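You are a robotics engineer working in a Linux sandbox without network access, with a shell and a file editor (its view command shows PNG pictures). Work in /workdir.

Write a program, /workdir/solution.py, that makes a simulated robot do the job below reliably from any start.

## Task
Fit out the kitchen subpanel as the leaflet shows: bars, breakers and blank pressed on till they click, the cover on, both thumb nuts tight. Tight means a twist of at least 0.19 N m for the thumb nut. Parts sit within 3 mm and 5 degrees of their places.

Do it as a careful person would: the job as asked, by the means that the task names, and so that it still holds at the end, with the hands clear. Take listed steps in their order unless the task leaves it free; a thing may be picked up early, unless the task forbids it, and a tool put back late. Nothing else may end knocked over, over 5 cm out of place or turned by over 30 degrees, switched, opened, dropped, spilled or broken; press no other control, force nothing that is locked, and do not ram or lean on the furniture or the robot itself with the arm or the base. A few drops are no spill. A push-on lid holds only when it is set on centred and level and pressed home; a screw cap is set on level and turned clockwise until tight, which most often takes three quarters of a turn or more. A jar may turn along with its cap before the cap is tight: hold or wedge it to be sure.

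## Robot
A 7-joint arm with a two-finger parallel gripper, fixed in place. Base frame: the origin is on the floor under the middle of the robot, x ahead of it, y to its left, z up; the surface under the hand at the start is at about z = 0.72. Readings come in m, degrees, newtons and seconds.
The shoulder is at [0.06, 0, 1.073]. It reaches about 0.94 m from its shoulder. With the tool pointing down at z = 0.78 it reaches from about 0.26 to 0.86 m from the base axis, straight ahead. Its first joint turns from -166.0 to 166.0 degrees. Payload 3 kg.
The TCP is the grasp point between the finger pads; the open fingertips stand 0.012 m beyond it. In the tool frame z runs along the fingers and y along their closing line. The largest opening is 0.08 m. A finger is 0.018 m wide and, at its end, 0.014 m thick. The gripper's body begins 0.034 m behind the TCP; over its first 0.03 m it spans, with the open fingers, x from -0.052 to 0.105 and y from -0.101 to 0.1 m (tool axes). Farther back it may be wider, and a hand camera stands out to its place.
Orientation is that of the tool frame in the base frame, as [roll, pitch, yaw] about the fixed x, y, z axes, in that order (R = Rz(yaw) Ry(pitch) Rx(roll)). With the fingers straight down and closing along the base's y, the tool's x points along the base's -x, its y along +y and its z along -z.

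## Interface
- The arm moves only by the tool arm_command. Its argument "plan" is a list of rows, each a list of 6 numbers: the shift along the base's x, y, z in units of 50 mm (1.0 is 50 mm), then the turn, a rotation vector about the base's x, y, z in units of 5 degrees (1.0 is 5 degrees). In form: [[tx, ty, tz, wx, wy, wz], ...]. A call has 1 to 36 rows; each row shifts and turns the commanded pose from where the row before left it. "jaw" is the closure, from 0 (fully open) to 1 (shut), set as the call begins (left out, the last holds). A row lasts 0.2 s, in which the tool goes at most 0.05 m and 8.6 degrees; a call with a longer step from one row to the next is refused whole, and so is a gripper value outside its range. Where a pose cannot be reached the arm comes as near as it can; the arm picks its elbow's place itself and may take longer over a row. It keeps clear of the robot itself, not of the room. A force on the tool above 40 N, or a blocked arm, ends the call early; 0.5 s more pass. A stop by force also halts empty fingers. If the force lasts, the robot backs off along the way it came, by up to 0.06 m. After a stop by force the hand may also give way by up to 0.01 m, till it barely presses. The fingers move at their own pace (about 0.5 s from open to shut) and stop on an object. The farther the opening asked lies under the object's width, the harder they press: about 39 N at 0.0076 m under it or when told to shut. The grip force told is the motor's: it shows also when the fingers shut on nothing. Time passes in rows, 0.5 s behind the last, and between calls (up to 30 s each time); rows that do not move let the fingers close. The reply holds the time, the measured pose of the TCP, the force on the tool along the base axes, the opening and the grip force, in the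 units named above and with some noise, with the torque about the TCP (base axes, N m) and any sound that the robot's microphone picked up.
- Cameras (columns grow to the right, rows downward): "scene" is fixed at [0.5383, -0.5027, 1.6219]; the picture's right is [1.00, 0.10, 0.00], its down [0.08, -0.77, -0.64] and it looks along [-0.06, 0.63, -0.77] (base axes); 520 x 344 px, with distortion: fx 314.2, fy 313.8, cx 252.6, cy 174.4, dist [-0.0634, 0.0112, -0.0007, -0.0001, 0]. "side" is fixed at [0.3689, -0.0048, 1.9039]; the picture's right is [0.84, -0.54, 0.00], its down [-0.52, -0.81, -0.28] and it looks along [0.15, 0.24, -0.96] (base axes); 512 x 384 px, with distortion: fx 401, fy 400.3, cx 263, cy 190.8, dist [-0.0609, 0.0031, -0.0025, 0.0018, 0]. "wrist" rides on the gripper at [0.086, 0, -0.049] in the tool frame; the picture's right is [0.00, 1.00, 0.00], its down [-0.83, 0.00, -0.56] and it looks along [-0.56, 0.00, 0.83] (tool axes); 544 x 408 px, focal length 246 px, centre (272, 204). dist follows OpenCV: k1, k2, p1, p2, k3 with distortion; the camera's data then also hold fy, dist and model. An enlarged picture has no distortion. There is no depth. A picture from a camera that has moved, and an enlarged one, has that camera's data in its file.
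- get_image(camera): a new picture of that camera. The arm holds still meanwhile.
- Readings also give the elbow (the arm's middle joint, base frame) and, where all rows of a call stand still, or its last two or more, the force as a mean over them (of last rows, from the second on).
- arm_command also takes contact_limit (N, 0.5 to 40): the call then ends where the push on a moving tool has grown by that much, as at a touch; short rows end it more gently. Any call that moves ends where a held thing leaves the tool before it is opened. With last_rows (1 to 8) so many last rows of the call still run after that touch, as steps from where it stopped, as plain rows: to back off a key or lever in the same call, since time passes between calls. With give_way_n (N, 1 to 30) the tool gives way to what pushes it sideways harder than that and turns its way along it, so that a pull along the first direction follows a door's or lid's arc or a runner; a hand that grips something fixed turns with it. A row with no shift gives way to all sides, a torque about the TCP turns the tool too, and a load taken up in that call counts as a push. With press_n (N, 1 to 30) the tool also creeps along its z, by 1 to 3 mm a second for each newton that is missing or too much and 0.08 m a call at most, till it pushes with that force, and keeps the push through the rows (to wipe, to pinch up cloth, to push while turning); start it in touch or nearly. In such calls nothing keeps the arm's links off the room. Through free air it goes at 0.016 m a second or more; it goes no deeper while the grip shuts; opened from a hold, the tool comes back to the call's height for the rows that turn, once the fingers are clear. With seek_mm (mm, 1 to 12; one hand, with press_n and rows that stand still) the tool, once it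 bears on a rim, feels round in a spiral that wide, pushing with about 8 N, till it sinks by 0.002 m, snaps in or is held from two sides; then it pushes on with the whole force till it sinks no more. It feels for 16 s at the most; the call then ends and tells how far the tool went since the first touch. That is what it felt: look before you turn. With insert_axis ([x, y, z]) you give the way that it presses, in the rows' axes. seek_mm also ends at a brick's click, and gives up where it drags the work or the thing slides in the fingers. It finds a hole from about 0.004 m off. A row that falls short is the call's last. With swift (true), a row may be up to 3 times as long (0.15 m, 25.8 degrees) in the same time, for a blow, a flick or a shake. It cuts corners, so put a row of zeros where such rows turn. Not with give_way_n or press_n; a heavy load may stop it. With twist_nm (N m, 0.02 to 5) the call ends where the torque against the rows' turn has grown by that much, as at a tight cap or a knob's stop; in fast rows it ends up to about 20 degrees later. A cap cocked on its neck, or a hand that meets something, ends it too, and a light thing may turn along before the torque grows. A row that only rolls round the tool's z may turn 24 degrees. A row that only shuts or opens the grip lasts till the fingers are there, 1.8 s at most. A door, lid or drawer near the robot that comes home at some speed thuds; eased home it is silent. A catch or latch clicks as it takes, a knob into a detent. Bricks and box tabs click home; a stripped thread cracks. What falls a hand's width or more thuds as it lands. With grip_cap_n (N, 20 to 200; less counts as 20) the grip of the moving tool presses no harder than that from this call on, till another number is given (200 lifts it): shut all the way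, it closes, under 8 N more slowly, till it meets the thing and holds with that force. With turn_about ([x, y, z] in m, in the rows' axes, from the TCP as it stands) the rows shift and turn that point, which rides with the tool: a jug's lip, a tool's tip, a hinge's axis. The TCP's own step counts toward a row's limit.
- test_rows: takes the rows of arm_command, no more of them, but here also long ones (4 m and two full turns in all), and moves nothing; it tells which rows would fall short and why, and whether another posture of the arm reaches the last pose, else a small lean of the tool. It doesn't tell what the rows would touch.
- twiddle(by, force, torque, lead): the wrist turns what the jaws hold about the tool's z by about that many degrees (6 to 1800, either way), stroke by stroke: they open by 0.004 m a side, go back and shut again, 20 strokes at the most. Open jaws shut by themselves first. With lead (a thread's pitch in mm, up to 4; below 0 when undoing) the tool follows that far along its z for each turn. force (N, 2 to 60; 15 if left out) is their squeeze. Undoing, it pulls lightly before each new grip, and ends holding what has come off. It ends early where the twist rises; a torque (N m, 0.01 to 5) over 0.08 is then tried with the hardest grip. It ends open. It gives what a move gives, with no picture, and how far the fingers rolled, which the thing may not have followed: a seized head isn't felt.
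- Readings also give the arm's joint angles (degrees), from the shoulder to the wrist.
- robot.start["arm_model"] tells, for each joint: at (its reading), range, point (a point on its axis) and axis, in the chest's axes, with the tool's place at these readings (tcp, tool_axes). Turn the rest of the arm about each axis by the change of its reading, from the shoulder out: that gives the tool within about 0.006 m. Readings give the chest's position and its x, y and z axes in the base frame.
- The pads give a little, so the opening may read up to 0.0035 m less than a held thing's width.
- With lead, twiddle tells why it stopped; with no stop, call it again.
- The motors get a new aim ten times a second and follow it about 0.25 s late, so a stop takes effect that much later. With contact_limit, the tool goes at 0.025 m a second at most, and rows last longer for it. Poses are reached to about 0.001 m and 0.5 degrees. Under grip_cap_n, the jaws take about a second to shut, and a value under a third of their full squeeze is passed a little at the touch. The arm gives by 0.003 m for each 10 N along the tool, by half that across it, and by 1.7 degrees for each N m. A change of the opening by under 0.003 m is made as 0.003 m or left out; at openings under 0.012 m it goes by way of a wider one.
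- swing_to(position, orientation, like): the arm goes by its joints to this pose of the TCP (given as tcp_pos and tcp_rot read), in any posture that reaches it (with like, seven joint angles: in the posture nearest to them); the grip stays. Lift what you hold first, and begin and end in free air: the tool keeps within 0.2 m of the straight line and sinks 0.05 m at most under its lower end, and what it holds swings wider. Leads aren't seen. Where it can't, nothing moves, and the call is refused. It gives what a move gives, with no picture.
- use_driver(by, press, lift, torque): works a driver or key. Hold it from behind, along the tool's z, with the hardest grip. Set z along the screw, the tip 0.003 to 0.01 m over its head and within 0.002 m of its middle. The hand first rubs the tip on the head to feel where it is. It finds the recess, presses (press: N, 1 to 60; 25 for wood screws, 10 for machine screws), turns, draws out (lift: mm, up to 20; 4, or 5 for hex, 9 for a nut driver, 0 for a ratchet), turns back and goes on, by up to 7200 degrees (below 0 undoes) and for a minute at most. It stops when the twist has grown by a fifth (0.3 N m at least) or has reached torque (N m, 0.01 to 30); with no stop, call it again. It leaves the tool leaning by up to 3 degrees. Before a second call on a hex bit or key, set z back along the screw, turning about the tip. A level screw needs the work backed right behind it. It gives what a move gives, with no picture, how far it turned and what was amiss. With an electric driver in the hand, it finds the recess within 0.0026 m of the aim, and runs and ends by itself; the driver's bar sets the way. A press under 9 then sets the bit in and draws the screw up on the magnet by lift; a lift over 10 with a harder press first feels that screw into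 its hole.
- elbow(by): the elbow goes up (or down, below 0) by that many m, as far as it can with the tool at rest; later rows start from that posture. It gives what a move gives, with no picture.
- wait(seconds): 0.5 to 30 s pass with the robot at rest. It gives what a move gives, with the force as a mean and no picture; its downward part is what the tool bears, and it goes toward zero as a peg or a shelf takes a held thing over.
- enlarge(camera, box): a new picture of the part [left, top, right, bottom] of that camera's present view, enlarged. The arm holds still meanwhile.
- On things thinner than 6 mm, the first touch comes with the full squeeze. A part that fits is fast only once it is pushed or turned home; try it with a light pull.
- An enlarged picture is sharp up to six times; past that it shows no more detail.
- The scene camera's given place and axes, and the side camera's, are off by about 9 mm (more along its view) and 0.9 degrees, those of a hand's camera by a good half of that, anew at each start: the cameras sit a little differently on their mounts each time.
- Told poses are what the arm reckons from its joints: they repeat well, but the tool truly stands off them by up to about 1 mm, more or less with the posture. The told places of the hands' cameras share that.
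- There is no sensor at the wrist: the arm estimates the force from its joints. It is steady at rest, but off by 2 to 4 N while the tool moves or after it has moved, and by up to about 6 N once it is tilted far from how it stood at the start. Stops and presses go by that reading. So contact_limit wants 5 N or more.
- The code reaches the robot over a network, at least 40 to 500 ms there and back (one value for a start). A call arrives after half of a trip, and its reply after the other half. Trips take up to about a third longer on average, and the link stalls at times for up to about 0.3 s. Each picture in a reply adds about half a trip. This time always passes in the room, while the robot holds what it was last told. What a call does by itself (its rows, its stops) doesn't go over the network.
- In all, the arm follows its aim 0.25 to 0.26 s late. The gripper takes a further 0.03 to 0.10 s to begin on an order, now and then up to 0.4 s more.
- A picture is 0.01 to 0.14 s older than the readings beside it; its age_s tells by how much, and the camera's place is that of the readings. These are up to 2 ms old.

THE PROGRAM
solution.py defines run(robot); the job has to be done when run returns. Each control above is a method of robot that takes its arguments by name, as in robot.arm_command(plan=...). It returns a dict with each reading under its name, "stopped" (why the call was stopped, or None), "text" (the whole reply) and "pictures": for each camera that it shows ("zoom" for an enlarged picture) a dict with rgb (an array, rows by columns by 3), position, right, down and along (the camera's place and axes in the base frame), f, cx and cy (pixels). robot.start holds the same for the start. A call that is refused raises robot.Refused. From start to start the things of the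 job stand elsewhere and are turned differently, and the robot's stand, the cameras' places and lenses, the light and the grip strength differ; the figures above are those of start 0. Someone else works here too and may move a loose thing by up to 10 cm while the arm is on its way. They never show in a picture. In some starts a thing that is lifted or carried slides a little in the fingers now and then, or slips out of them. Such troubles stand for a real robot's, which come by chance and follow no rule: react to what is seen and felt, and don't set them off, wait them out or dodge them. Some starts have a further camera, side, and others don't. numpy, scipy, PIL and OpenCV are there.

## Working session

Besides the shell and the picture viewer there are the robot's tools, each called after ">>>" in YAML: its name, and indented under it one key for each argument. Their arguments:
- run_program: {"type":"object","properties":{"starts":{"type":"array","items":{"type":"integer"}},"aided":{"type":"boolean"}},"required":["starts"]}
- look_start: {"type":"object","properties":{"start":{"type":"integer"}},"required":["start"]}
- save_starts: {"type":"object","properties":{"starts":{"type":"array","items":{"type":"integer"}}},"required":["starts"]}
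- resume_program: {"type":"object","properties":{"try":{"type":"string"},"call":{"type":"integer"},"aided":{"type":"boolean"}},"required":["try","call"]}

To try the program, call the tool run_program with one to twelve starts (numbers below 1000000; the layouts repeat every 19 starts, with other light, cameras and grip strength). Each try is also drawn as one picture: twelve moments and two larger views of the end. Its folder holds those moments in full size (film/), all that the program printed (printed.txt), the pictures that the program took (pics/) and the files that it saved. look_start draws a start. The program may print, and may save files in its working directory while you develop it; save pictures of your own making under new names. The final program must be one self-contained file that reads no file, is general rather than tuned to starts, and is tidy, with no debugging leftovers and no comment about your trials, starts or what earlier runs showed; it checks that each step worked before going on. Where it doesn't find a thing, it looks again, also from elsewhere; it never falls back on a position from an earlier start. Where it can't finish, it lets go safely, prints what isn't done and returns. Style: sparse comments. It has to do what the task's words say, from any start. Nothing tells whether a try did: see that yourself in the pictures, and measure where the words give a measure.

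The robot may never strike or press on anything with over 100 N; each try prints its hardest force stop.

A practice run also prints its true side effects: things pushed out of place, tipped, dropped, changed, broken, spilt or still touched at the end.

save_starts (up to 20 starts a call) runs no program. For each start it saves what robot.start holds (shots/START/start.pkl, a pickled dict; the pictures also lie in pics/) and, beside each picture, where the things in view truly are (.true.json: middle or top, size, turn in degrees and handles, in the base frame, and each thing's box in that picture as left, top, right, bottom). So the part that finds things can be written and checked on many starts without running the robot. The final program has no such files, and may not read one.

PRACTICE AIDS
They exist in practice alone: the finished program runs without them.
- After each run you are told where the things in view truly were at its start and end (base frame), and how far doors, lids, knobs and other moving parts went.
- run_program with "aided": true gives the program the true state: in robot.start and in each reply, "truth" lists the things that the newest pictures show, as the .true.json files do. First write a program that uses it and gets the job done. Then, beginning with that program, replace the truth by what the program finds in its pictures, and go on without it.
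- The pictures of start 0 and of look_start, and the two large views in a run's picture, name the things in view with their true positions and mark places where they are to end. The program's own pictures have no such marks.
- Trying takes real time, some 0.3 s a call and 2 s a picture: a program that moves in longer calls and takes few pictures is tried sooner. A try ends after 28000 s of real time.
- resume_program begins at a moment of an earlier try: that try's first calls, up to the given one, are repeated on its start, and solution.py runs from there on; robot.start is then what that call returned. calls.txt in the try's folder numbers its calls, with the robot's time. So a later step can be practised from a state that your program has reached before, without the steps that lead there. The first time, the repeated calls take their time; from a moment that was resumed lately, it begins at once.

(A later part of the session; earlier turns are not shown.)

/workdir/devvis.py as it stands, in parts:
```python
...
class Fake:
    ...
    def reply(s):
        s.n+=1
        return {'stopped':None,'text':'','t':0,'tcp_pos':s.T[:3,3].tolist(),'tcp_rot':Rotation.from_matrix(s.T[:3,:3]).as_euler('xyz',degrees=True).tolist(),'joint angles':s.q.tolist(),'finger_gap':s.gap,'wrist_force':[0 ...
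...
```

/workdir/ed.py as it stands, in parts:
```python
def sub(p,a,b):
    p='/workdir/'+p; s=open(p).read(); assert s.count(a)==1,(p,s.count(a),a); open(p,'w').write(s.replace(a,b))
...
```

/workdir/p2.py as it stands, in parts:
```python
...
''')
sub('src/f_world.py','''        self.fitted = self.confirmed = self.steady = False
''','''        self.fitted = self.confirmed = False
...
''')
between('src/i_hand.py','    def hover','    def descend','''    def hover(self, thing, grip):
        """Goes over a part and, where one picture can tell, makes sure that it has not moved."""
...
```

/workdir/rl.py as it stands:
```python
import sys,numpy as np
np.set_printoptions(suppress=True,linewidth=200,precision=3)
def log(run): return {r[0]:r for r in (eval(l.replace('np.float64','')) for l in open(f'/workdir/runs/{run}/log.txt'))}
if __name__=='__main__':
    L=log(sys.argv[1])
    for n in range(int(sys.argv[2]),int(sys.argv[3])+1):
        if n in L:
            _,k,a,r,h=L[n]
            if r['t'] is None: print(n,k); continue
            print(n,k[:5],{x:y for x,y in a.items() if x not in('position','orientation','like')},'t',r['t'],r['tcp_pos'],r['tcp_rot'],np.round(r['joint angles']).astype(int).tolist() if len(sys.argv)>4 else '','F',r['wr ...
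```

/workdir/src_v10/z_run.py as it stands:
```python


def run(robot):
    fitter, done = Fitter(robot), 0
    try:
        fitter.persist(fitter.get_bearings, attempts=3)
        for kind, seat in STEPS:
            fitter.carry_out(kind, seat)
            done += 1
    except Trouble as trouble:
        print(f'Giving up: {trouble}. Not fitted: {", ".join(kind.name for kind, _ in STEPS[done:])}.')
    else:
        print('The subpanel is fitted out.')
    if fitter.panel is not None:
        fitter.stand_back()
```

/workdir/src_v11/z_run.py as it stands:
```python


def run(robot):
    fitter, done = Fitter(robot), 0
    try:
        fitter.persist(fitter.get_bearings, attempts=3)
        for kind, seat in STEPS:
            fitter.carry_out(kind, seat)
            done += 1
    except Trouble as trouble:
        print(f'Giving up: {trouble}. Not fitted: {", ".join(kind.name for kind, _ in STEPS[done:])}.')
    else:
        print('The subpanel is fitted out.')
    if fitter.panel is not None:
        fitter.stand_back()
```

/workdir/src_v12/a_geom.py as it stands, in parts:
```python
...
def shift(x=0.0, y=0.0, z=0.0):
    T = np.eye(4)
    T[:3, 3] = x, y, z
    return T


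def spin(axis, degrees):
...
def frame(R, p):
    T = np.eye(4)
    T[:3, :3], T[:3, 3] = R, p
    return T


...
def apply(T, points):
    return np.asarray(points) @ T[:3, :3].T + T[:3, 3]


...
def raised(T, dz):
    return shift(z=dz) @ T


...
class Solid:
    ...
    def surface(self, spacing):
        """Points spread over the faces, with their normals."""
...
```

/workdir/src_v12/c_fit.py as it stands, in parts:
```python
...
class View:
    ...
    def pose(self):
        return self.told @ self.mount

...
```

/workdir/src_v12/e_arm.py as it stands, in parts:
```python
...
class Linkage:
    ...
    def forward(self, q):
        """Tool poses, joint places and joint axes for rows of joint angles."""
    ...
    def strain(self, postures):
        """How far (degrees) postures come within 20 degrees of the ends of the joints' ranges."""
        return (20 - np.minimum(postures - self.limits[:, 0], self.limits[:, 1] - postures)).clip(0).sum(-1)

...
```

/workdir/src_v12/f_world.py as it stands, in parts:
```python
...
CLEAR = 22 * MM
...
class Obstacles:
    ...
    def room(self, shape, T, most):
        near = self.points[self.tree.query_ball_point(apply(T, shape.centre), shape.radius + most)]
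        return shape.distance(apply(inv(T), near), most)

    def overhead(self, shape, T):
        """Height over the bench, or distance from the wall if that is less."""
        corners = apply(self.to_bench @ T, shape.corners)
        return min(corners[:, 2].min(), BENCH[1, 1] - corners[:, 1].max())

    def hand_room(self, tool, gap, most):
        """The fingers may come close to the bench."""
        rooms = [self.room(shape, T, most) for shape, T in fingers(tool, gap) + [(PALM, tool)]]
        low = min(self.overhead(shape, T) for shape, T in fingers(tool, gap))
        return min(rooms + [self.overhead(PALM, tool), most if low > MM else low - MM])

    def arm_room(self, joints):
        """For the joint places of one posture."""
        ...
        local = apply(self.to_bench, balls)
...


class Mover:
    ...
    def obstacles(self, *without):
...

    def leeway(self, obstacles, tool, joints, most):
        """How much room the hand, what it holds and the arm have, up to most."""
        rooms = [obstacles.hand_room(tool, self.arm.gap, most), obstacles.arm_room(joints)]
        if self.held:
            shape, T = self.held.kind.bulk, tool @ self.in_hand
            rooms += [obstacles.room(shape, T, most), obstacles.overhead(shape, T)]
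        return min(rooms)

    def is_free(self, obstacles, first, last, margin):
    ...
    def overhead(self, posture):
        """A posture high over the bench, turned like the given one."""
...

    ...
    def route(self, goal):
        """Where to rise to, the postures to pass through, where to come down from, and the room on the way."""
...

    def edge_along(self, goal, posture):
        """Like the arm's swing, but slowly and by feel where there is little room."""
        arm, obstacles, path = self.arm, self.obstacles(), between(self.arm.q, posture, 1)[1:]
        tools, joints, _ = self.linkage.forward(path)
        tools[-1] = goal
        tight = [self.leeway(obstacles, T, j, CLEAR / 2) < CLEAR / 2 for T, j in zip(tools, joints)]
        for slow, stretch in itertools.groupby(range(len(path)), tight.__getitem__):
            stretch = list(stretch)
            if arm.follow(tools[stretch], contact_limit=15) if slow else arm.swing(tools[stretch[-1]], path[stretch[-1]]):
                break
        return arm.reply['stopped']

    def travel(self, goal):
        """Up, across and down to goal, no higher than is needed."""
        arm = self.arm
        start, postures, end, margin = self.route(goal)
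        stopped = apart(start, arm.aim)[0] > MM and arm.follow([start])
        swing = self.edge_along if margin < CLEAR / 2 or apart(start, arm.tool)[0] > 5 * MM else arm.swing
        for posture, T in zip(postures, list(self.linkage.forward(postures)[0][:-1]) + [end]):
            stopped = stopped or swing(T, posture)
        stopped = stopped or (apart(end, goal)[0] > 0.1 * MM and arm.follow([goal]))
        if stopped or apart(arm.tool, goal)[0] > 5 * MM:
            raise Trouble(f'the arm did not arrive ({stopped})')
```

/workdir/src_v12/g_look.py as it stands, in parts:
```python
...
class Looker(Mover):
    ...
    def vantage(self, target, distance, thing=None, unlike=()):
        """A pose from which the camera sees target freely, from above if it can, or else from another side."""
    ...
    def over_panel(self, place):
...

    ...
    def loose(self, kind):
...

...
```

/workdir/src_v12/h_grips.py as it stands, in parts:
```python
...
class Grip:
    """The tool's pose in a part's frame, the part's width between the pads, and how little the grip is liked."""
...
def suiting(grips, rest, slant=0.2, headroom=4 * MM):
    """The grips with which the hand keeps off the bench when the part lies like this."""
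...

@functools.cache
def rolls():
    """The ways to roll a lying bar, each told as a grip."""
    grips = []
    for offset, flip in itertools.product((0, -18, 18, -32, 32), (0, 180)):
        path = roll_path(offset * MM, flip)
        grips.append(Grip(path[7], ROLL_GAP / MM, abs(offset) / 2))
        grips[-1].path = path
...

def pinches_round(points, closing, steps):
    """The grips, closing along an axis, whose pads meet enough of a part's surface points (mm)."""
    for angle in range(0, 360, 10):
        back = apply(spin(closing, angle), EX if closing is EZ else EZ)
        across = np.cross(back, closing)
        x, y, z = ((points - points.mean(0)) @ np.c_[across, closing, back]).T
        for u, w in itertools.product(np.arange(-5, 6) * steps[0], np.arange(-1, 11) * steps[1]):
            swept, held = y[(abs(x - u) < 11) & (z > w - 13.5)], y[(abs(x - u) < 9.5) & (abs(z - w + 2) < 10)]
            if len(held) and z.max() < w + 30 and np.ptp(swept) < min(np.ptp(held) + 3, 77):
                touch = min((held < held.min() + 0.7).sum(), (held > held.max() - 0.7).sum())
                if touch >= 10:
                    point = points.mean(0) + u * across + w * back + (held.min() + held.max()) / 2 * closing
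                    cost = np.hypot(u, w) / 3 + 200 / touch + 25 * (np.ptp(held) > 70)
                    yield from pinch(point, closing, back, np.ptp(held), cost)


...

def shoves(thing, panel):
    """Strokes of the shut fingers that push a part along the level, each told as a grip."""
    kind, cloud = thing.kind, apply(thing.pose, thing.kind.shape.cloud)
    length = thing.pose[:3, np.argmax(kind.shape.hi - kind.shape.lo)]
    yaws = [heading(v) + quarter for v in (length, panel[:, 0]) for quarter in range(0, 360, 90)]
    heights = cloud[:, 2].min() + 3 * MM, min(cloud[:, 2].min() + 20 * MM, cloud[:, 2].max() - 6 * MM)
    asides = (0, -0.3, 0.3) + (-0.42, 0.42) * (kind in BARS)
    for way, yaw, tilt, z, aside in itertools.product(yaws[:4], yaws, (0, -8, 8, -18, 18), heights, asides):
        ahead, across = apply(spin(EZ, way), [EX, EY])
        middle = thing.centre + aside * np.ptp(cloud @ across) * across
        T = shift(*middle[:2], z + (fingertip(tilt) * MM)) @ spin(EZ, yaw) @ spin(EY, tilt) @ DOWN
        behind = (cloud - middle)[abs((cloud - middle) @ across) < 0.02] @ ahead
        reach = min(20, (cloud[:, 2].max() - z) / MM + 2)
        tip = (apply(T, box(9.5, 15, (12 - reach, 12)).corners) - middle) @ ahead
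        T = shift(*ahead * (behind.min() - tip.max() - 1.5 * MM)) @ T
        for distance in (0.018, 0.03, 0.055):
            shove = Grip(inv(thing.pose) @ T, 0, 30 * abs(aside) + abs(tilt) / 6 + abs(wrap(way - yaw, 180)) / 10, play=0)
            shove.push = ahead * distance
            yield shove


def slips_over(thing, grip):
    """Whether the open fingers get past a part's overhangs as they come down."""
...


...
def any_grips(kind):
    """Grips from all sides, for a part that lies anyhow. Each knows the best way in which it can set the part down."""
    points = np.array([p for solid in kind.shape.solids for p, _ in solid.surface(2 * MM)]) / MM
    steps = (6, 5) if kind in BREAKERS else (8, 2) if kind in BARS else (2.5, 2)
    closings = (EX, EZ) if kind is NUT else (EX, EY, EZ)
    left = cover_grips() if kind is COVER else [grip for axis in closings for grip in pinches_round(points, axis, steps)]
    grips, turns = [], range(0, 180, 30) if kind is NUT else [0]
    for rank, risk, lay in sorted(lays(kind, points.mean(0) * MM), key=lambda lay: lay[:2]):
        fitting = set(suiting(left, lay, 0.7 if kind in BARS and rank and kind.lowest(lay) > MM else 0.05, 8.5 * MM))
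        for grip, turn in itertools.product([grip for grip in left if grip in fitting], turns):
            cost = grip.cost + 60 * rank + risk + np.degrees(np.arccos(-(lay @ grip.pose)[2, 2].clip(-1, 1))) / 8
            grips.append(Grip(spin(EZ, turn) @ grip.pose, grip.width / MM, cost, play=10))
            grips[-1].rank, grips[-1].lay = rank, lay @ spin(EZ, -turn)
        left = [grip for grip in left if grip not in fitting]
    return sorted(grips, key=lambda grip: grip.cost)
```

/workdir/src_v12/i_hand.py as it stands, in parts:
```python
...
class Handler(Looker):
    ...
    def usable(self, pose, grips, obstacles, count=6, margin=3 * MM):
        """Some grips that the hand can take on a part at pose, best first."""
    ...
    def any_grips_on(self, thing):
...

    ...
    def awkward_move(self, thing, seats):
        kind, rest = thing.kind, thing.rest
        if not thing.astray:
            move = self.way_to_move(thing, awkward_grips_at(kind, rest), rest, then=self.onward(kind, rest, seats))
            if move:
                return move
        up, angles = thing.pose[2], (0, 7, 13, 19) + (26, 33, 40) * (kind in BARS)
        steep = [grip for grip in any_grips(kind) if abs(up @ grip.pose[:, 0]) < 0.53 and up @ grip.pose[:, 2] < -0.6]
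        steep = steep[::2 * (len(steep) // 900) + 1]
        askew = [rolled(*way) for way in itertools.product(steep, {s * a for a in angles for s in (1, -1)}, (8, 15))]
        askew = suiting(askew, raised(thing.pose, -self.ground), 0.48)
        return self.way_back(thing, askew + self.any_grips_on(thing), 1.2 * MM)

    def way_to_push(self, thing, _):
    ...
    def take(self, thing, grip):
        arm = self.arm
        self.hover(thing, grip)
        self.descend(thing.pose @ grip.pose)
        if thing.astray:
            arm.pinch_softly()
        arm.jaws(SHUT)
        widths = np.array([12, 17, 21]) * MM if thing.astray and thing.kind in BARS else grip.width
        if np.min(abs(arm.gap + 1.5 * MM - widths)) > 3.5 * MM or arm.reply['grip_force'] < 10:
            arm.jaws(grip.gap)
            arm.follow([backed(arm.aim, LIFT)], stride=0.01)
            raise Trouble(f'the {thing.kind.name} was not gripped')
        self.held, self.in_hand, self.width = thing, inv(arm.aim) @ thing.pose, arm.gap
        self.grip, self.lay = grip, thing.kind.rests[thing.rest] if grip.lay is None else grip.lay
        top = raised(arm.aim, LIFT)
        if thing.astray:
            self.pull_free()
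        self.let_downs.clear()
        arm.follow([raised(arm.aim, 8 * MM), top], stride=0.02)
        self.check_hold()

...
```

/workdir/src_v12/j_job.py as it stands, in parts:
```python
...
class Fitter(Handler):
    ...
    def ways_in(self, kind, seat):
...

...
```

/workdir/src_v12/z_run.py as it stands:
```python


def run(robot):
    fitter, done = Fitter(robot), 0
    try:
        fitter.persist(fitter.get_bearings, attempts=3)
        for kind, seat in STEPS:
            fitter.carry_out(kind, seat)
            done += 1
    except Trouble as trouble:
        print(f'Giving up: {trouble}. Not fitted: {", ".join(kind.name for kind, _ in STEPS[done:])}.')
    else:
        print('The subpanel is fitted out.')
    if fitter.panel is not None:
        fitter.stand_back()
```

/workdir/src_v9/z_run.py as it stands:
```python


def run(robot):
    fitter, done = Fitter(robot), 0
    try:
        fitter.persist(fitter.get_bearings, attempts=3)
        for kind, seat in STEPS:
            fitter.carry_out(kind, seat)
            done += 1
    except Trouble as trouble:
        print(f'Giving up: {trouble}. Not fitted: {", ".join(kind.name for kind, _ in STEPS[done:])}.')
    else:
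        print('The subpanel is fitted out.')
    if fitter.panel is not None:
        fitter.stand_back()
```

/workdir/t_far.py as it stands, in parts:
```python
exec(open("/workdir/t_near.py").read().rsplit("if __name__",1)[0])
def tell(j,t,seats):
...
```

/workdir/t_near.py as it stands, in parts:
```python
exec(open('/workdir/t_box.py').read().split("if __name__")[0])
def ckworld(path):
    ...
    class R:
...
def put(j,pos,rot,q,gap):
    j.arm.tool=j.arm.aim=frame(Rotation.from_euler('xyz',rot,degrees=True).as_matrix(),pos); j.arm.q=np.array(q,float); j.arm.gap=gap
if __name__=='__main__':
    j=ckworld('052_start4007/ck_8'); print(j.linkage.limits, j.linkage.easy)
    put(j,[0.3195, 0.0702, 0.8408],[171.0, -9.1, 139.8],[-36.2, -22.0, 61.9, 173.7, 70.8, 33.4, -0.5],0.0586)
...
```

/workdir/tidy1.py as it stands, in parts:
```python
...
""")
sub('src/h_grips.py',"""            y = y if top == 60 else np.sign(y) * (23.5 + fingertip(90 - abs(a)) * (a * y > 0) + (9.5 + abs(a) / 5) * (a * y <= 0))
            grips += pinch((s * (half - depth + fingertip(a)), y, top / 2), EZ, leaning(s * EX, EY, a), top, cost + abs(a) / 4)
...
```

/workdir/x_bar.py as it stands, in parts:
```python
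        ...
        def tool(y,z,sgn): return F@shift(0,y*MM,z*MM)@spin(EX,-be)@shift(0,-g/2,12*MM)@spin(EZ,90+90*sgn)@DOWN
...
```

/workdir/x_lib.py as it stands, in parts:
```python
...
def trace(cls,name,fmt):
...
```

```bash
cd /workdir && cat > e1.py <<'E'
from ed import sub
sub('src/h_grips.py','''def shoves(thing, panel):''','''def bites(kind, grip):
    """Whether both pads meet enough of a part, so that neither just pushes it aside."""
    x, y, z = apply(inv(grip.pose), skin(kind)[0]).T
    facing = skin(kind)[1] @ grip.pose[:3, 1] * np.sign(y)
    met = y[(abs(x) < 9.5 * MM) & (abs(z - 2 * MM) < 10 * MM) & (facing > 0.7) & (abs(y) > grip.width / 2 - 8 * MM)]
    return min((met > 0).sum(), (met < 0).sum()) >= 10


def shoves(thing, panel):''')
sub('src/h_grips.py','''def pinches_round(points, closing, steps):''','''@functools.cache
def skin(kind):
    """Points 2 mm apart on a part's faces, and their normals."""
    return np.array([spot for solid in kind.shape.solids for spot in solid.surface(2 * MM)]).transpose(1, 0, 2)


def pinches_round(points, closing, steps):''')
sub('src/h_grips.py','''    points = np.array([p for solid in kind.shape.solids for p, _ in solid.surface(2 * MM)]) / MM
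''','''    points = skin(kind)[0] / MM
''')
sub('src/i_hand.py','''        askew = suiting(askew, raised(thing.pose, -self.ground), 0.48)
''','''        askew = suiting(askew, raised(thing.pose, -self.ground), 0.48)
        askew = [grip for grip in askew if kind not in BREAKERS or bites(kind, grip)]
''')
E
python3 e1.py && python3 t_far.py
```

```text
[0.546 0.647 0.745] 2 [[-0.   -0.99  0.16]
 [-0.01 -0.16 -0.99]
 [ 1.   -0.   -0.01]]
[0.621 0.712 0.745]
   next_move None 0.2
   awkward_move None 9.9
   way_to_clear None 0.2
   way_to_push None 1.5
[0.629 0.736 0.745]
   next_move None 0.1
   awkward_move None 3.1
   way_to_clear None 0.2
   way_to_push None 1.6
```

```bash
cd /workdir && cat > t_mc.py <<'E'
exec(open("/workdir/t_near.py").read().rsplit("if __name__",1)[0])
runs={}
for d in sorted(glob.glob('runs/0[345]*_start*/ck_12.pkl')):
    r=d.split('/')[1]
    if int(r[:3]) in (39,40,45,50,52): runs[int(r.split('start')[1])%19]=r
def case(l,step,seed):
    j=ckworld(f'{runs[l]}/ck_{step}'); kind,seat=STEPS[step]; rng=np.random.default_rng([l,step,seed])
    if not j.loose(kind): return None
    t=j.loose(kind)[0]; P=t.pose; ob=j.obstacles(t)
    for _ in range(30):
        a=rng.uniform(0,360); T=shift(*apply(spin(EZ,a),[rng.uniform(0.05,0.1),0,0]))@P
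        c=apply(inv(j.panel)@T,kind.bulk.corners)[:,:2]
        if (c>BENCH[0]).all() and (c<BENCH[1]).all() and ob.room(kind.bulk,T,0.01)>=0.008 and not j.over_panel(apply(T,kind.shape.centre)):
            t.pose=T; return j,t,j.ways_in(kind,seat)
def solve(j,t,seats):
    for way in (j.next_move,j.awkward_move,j.way_to_clear,j.way_to_push):
        m=way(t,seats)
        if m: return way.__name__,m
    return 'NONE',None
if __name__=='__main__':
    part=int(sys.argv[1])
    for l in sorted(runs)[part::2]:
        for step in range(13):
            for seed in range(6):
                c=case(l,step,seed)
                if c:
                    j,t,seats=c; w,m=solve(*c)
                    print(l,step,seed,t.kind.name.replace(' ','_'),t.rest,round(np.linalg.norm((t.centre-j.linkage.shoulder)[:2]),3),(apply(inv(j.panel),t.centre)[:2]*1e3).round().astype(int),w,flush=True)
E
export OMP_NUM_THREADS=1 OPENBLAS_NUM_THREADS=1; (timeout 560 python3 t_mc.py 0 > mc0.txt 2>&1 &  timeout 560 python3 t_mc.py 1 > mc1.txt 2>&1; wait); cat mc0.txt mc1.txt | awk '{print $NF}' | sort | uniq -c; grep -h NONE mc0.txt mc1.txt; tail -n1 mc0.txt mc1.txt
```

```text
     21 NONE
     32 awkward_move
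   1377 next_move
      3 way_to_clear
      3 way_to_push
2 12 2 blank 0 0.927 [-580  112] NONE
2 12 3 blank 0 0.916 [-584   87] NONE
2 12 4 blank 0 0.914 [-584   86] NONE
4 1 5 neutral_bar 1 0.926 [-573   77] NONE
6 12 0 blank 0 0.897 [-540  284] NONE
6 12 1 blank 0 0.96 [-478  377] NONE
6 12 5 blank 0 0.94 [-464  362] NONE
8 1 0 neutral_bar 1 0.895 [-457  275] NONE
8 1 5 neutral_bar 1 0.885 [-450  268] NONE
12 12 4 blank 0 0.897 [-359  317] NONE
14 1 4 neutral_bar 1 0.918 [-527  186] NONE
18 1 5 neutral_bar 1 0.879 [-538  237] NONE
18 10 5 thumb_nut 0 0.324 [  77 -145] NONE
3 5 2 yellow_breaker 2 0.917 [-531  264] NONE
3 10 4 thumb_nut 0 0.325 [  16 -152] NONE
9 9 5 cover 0 0.925 [450  73] NONE
11 12 0 blank 0 0.942 [-401  378] NONE
11 12 1 blank 0 0.902 [-396  336] NONE
11 12 2 blank 0 0.934 [-407  366] NONE
11 12 3 blank 0 0.949 [-420  376] NONE
11 12 5 blank 0 0.943 [-449  355] NONE
==> mc0.txt <==
18 12 5 blank 0 0.644 [-266  128] next_move

==> mc1.txt <==
17 12 5 blank 0 0.488 [-310  -47] next_move
```

```bash
cd /workdir && cat > e2.py <<'E'
from ed import sub
sub('src/f_world.py','''    def leeway(self, obstacles, tool, joints, most):
        """How much room the hand, what it holds and the arm have, up to most."""
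        rooms = [obstacles.hand_room(tool, self.arm.gap, most), obstacles.arm_room(joints)]
        if self.held:
            shape, T = self.held.kind.bulk, tool @ self.in_hand
            rooms += [obstacles.room(shape, T, most), obstacles.overhead(shape, T)]
        return min(rooms)
''','''    def rooms(self, obstacles, tool, joints, most):
        """How much room the hand, the arm and a held part have, up to most."""
        rooms = [obstacles.hand_room(tool, self.arm.gap, most), obstacles.arm_room(joints)]
        if self.held:
            shape, T = self.held.kind.bulk, tool @ self.in_hand
            rooms += [obstacles.room(shape, T, most), obstacles.overhead(shape, T)]
        return np.minimum(rooms, most)

    def leeway(self, obstacles, tool, joints, most):
        return self.rooms(obstacles, tool, joints, most).min()
''')
sub('src/f_world.py','''    def edge_along(self, goal, posture):''','''    def get_clear(self):
        """If the arm is cramped, takes it by feel along a straight line that gives it room. Tells whether it did."""
        arm, obstacles, ends = self.arm, self.obstacles(), []
        now = self.rooms(obstacles, arm.aim, self.linkage.forward(arm.q)[1][0], CLEAR)
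        if now.min() == CLEAR:
            return False
        for yaw, slope in itertools.product(range(0, 360, 30), (75, 50, 25, 0)):
            way = apply(spin(EZ, yaw) @ spin(EY, -slope), EX)
            poses = [shift(*way * distance) @ arm.aim for distance in np.arange(1, 16) * 0.01]
            postures, reached = self.linkage.solve(poses, arm.q)
            for T, posture, joints, fine in zip(poses, postures, self.linkage.forward(postures)[1], reached):
                rooms = self.rooms(obstacles, T, joints, 2 * CLEAR)
                if not fine or (rooms < np.minimum(now - 2 * MM, CLEAR / 2)).any():
                    break
                if rooms.min() > now.min():
                    ends.append((rooms.min() / MM - self.linkage.strain(posture), T))
        if ends:
            arm.follow([max(ends, key=lambda end: end[0])[1]], contact_limit=15)
        return bool(ends)

    def edge_along(self, goal, posture):''')
sub('src/f_world.py','''        start, postures, end, margin = self.route(goal)
''','''        try:
            start, postures, end, margin = self.route(goal)
        except NoWay:
            if not self.get_clear():
                raise
            start, postures, end, margin = self.route(goal)
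''')
sub('src/i_hand.py','''        if np.min(abs(arm.gap + 1.5 * MM - widths)) > 3.5 * MM or arm.reply['grip_force'] < 10:
''','''        excess = np.atleast_1d(arm.gap - widths) / MM
        if not ((excess > -5) & (excess < (2 if grip.final else 4))).any() or arm.reply['grip_force'] < 10:
''')
E
python3 e2.py && cat > t_clear.py <<'E'
exec(open("/workdir/t_near.py").read().rsplit("if __name__",1)[0])
j=ckworld('052_start4007/ck_8')
def follow(poses,**k):
    T=poses[-1]; j.arm.q=j.linkage.solve(T,j.arm.q)[0][0]; j.arm.tool=j.arm.aim=T; print('->',T[:3,3],j.arm.q.round())
j.arm.follow=follow
t=j.loose(BLUE_BREAKER)[0]
put(j,[0.3195, 0.0702, 0.8408],[171.0, -9.1, 139.8],[-36.2, -22.0, 61.9, 173.7, 70.8, 33.4, -0.5],0.0586)
t0=time.process_time(); print(j.get_clear(),time.process_time()-t0); r=j.route(j.vantage(t.centre,0.2,t)); print(r[3],len(r[1]))
put(j,[0.3246, 0.0758, 0.7421],[171.0, -9.3, 139.8],[15, 19, 9, 159, 102, 10, -38],0.047); ih=inv(j.arm.aim)@t.pose
put(j,[0.3249, 0.0762, 0.7979],[171.0, -8.9, 139.7],[15, 3, 10, 170, 74, 12, -8],0.047); j.held=t; j.in_hand=ih
print(j.rooms(j.obstacles(),j.arm.aim,j.linkage.forward(j.arm.q)[1][0],0.03))
t0=time.process_time(); print(j.get_clear(),time.process_time()-t0); print(j.rooms(j.obstacles(),j.arm.aim,j.linkage.forward(j.arm.q)[1][0],0.05))
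r=j.route(frame(Rotation.from_euler('xyz',[171.0, -9.4, -90.0],degrees=True).as_matrix(),[0.5749, 0.3158, 0.8177])); print(r[3],len(r[1]))
E
python3 t_clear.py
```

```text
-> [0.455 0.07  0.904] [-55. -14.  65. 153.  42.  39.  16.]
True 0.6976349689999999
0.022 1
[0.03  0.007 0.01  0.03 ]
-> [0.325 0.226 0.798] [ 32.  10.  17. 160.  73.   6.  17.]
True 0.6468489599999998
[0.036 0.038 0.04  0.05 ]
0.022 1
```

```bash
cd /workdir && cat > t_skew.py <<'E'
exec(open("/workdir/t_mc.py").read().rsplit("if __name__",1)[0])
def skewed(grip,up,deg,play):
    p=grip.pose[:3,3]; pose=shift(*p)@spin(up,deg)@shift(*-p)@grip.pose
    o=Grip(pose,grip.width/MM,grip.cost+abs(deg),play=play); o.rank,o.lay=grip.rank,grip.lay; return o
def tryit(j,t):
    up=t.pose[2,:3]; G=[g for g in j.any_grips_on(t) if abs(up@g.pose[:,1][:3])<0.1 and up@g.pose[:3,2]<-0.3]
    S=[skewed(g,up,a,20) for g in G for a in (-12,12,-22,22,-32,32)]
    _,reached=j.linkage.solve([t.pose@g.pose for g in S]); S=[g for g,r in zip(S,reached) if r]
    n=len(S); S=[g for g in S if bites(t.kind,g)]
    U=j.usable(t.pose,S,j.obstacles(t),24,1.2*MM); V=[g for g in U if slips_over(t,g)]
    print(t.kind.name,len(G),'reached',n,'bite',len(S),'usable',len(U),'slip',len(V),[((t.pose@g.pose)[:3,3].round(3),(t.pose@g.pose)[:3,2].round(2),round(g.width*1e3)) for g in V[:2]],flush=True)
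j=ckworld('052_start4009/ck_2'); t=j.loose(DOUBLE)[0]; P=t.pose.copy(); c=t.centre
t.pose=shift(*np.array((0.62,0.712))-[0.545,0.647])@shift(*c)@spin(EZ,1)@shift(*-c)@P; tryit(j,t)
for l in open('mc0.txt').readlines()+open('mc1.txt').readlines():
    w=l.split()
    if w[-1]=='NONE' and float(w[5])<0.93:
        j,t,seats=case(*map(int,w[:3])); print(w[:6],end=' '); tryit(j,t)
E
timeout 570 python3 t_skew.py
```

```text
double breaker 2008 reached 50 bite 3 usable 3 slip 0 []
['2', '12', '2', 'blank', '0', '0.927'] blank 880 reached 0 bite 0 usable 0 slip 0 []
['2', '12', '3', 'blank', '0', '0.916'] blank 880 reached 0 bite 0 usable 0 slip 0 []
['2', '12', '4', 'blank', '0', '0.914'] blank 880 reached 0 bite 0 usable 0 slip 0 []
['4', '1', '5', 'neutral_bar', '1', '0.926'] neutral bar 0 reached 0 bite 0 usable 0 slip 0 []
['6', '12', '0', 'blank', '0', '0.897'] blank 886 reached 0 bite 0 usable 0 slip 0 []
['8', '1', '0', 'neutral_bar', '1', '0.895'] neutral bar 0 reached 0 bite 0 usable 0 slip 0 []
['8', '1', '5', 'neutral_bar', '1', '0.885'] neutral bar 0 reached 0 bite 0 usable 0 slip 0 []
['12', '12', '4', 'blank', '0', '0.897'] blank 882 reached 0 bite 0 usable 0 slip 0 []
['14', '1', '4', 'neutral_bar', '1', '0.918'] neutral bar 0 reached 0 bite 0 usable 0 slip 0 []
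['18', '1', '5', 'neutral_bar', '1', '0.879'] neutral bar 0 reached 0 bite 0 usable 0 slip 0 []
['18', '10', '5', 'thumb_nut', '0', '0.324'] thumb nut 2592 reached 10873 bite 10873 usable 0 slip 0 []
['3', '5', '2', 'yellow_breaker', '2', '0.917'] yellow breaker 836 reached 3 bite 0 usable 0 slip 0 []
['3', '10', '4', 'thumb_nut', '0', '0.325'] thumb nut 2544 reached 10745 bite 10745 usable 0 slip 0 []
['9', '9', '5', 'cover', '0', '0.925'] cover 60 reached 0 bite 0 usable 0 slip 0 []
['11', '12', '1', 'blank', '0', '0.902'] blank 882 reached 0 bite 0 usable 0 slip 0 []
```

```bash
cd /workdir && grep -n -B4 -A6 "met something" runs/052_start4009/trace.txt | cut -c1-170 | head -30; python3 rl.py 052_start4009 143 149 q | cut -c1-300; grep -n -B4 -A6 "met something" runs/050_start3042/trace.txt | cut -c1-170 | head -30;  python3 rl.py 050_start3042 996 1002 q | cut -c1-300
```

```text
23-  press 20 z 759.2 F 18.16 snaps 2 pops 0 n133
24-checkpoint 2 136
25-double breaker
26-  inspect True dou [-272.  274.] rest2 n139
27:  take: TROUBLE the hand met something n148
28:  !! the hand met something n148
29-  inspect True dou [-244.  211.] rest2 n154
30-  take tilt 44 w 44.0 gap 43.7 grip 30.1 F -0.4 n161
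31-  set_down tilt 47 ag 0.88 inhand [-1.3 -0.3  1.9 -0.2  1.2 -0. ] n168
32-  inspect True dou [-399.  170.] rest0 n174
33-  take tilt 0 w 44.0 gap 43.7 grip 29.8 F -1.3 n181
34-  sight hand 0.77 [-0.2 -0.4  1.4 -0.4 -0.2  0. ] panel 0.88 [0.2 0.2 0. ] n184
143 arm_c {'plan': 1} t 268.8 [0.5506, 0.6193, 0.8191] [179.8, -44.4, 100.2] [32, 57, 23, 80, 44, 26, 83] F [-1.1, 0.4, 2.5] Mz -0.06 gap 0.0566  
144 get_image
145 arm_c {'plan': 1} t 270.0 [0.5504, 0.619, 0.8128] [179.8, -44.3, 100.1] [32, 58, 23, 80, 44, 26, 83] F [-1.7, 0.0, 2.1] Mz -0.26 gap 0.0566  
146 arm_c {'plan': 2, 'contact_limit': 9} t 272.4 [0.5505, 0.6193, 0.7853] [179.9, -44.3, 100.1] [32, 62, 23, 78, 44, 25, 81] F [-2.6, -1.5, 3.0] Mz -0.4 gap 0.0566 stopped in row 2: the force on the tool changed by as much as was aske 
147 arm_c {'plan': 1, 'contact_limit': 14} t 273.7 [0.5505, 0.6189, 0.7852] [-179.7, -44.5, 99.4] [32, 62, 23, 78, 45, 25, 81] F [-2.9, -2.4, 2.8] Mz -0.22 gap 0.0566 stopped in row 1: the force on the tool changed by as much as was aske 
148 arm_c {'plan': 1} t 274.6 [0.5487, 0.6186, 0.8171] [179.5, -44.3, 100.3] [32, 57, 23, 81, 44, 26, 83] F [-1.5, -0.1, 2.0] Mz -0.18 gap 0.0566  
149 arm_c {'plan': 2} t 275.7 [0.5496, 0.6184, 0.8401] [179.4, -44.2, 100.4] [32, 54, 23, 82, 44, 27, 84] F [-1.2, -1.1, 1.0] Mz -0.29 gap 0.0566  
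217-  press 20 z 808.4 F 19.08 snaps 10 pops 1 n990
218-  press 26 z 808.4 F 25.64 snaps 10 pops 1 n991
219-  press 30 z 808.2 F 29.44 snaps 10 pops 1 n992
220-  press_again yellow breaker False n995
221:  press_again: TROUBLE the hand met something n1001
222:  !! the hand met something n1001
223-  press 12 z 809.4 F 11.78 snaps 10 pops 1 n1008
224-  press 20 z 809.4 F 19.17 snaps 10 pops 1 n1009
225-  press 26 z 809.3 F 25.77 snaps 10 pops 1 n1010
226-  press 30 z 808.5 F 29.15 snaps 10 pops 1 n1011
227-  press_again blue breaker False n1014
228-  press 12 z 805.3 F 11.67 snaps 10 pops 1 n1020
996 arm_c {'plan': 3, 'jaw': 0.3500000000000001} t 1818.3 [0.5183, 0.1243, 0.86] [-179.9, 0.0, -90.1] [12, 10, 3, 142, -1, 27, -74] F [-2.6, -2.4, -1.0] Mz -0.26 gap 0.0522  
997 swing {} t 1819.7 [0.5195, 0.1764, 0.8602] [-179.9, -0.1, -90.1] [19, 12, 2, 139, -1, 29, -68] F [-3.5, -1.3, 0.0] Mz -0.3 gap 0.0522  
998 arm_c {'plan': 1} t 1820.7 [0.5197, 0.1767, 0.8551] [-179.9, 0.0, -90.1] [19, 13, 2, 139, -1, 28, -68] F [-3.7, -0.4, 1.1] Mz -0.17 gap 0.0522  
999 arm_c {'plan': 2, 'contact_limit': 9} t 1823.5 [0.5197, 0.1768, 0.8113] [-179.8, 0.0, -90.1] [19, 20, 2, 138, -2, 22, -68] F [-2.1, -1.6, 2.2] Mz -0.08 gap 0.052 stopped in row 2: the force on the tool changed by as much as was aske 
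1000 arm_c {'plan': 1, 'contact_limit': 14} t 1824.9 [0.5198, 0.1769, 0.8112] [-179.7, -0.1, -89.9] [19, 20, 2, 138, -2, 22, -68] F [-4.3, -2.0, 3.6] Mz -0.04 gap 0.052 stopped in row 1: the force on the tool changed by as much as was aske 
1001 arm_c {'plan': 2} t 1826.1 [0.5188, 0.1764, 0.8595] [179.5, 0.2, -89.9] [18, 12, 3, 139, 0, 29, -69] F [-2.2, -0.4, 0.2] Mz -0.19 gap 0.0522  
1002 arm_c {'plan': 3, 'jaw': 0.3500000000000001} t 1827.5 [0.519, 0.1764, 0.8593] [179.5, 0.2, -89.9] [18, 12, 3, 139, 0, 29, -69] F [-2.2, -0.4, 0.4] Mz -0.15 gap 0.0522  
```

```bash
cd /workdir; ./build.sh src/z_run.py x_lib.py x_trace.py x_all.py x_exa.py && cat >> solution.py <<'E'
trace(Mover,'get_clear',lambda j,r:f'{r} {j.arm.tool[:3,3].round(3)} {j.arm.q.round()}')
E
echo "trace(Mover,'get_clear',lambda j,r:f'{r} {j.arm.tool[:3,3].round(3)} {j.arm.q.round()}')" >> x_exa.py
```

```text
2725 solution.py
```

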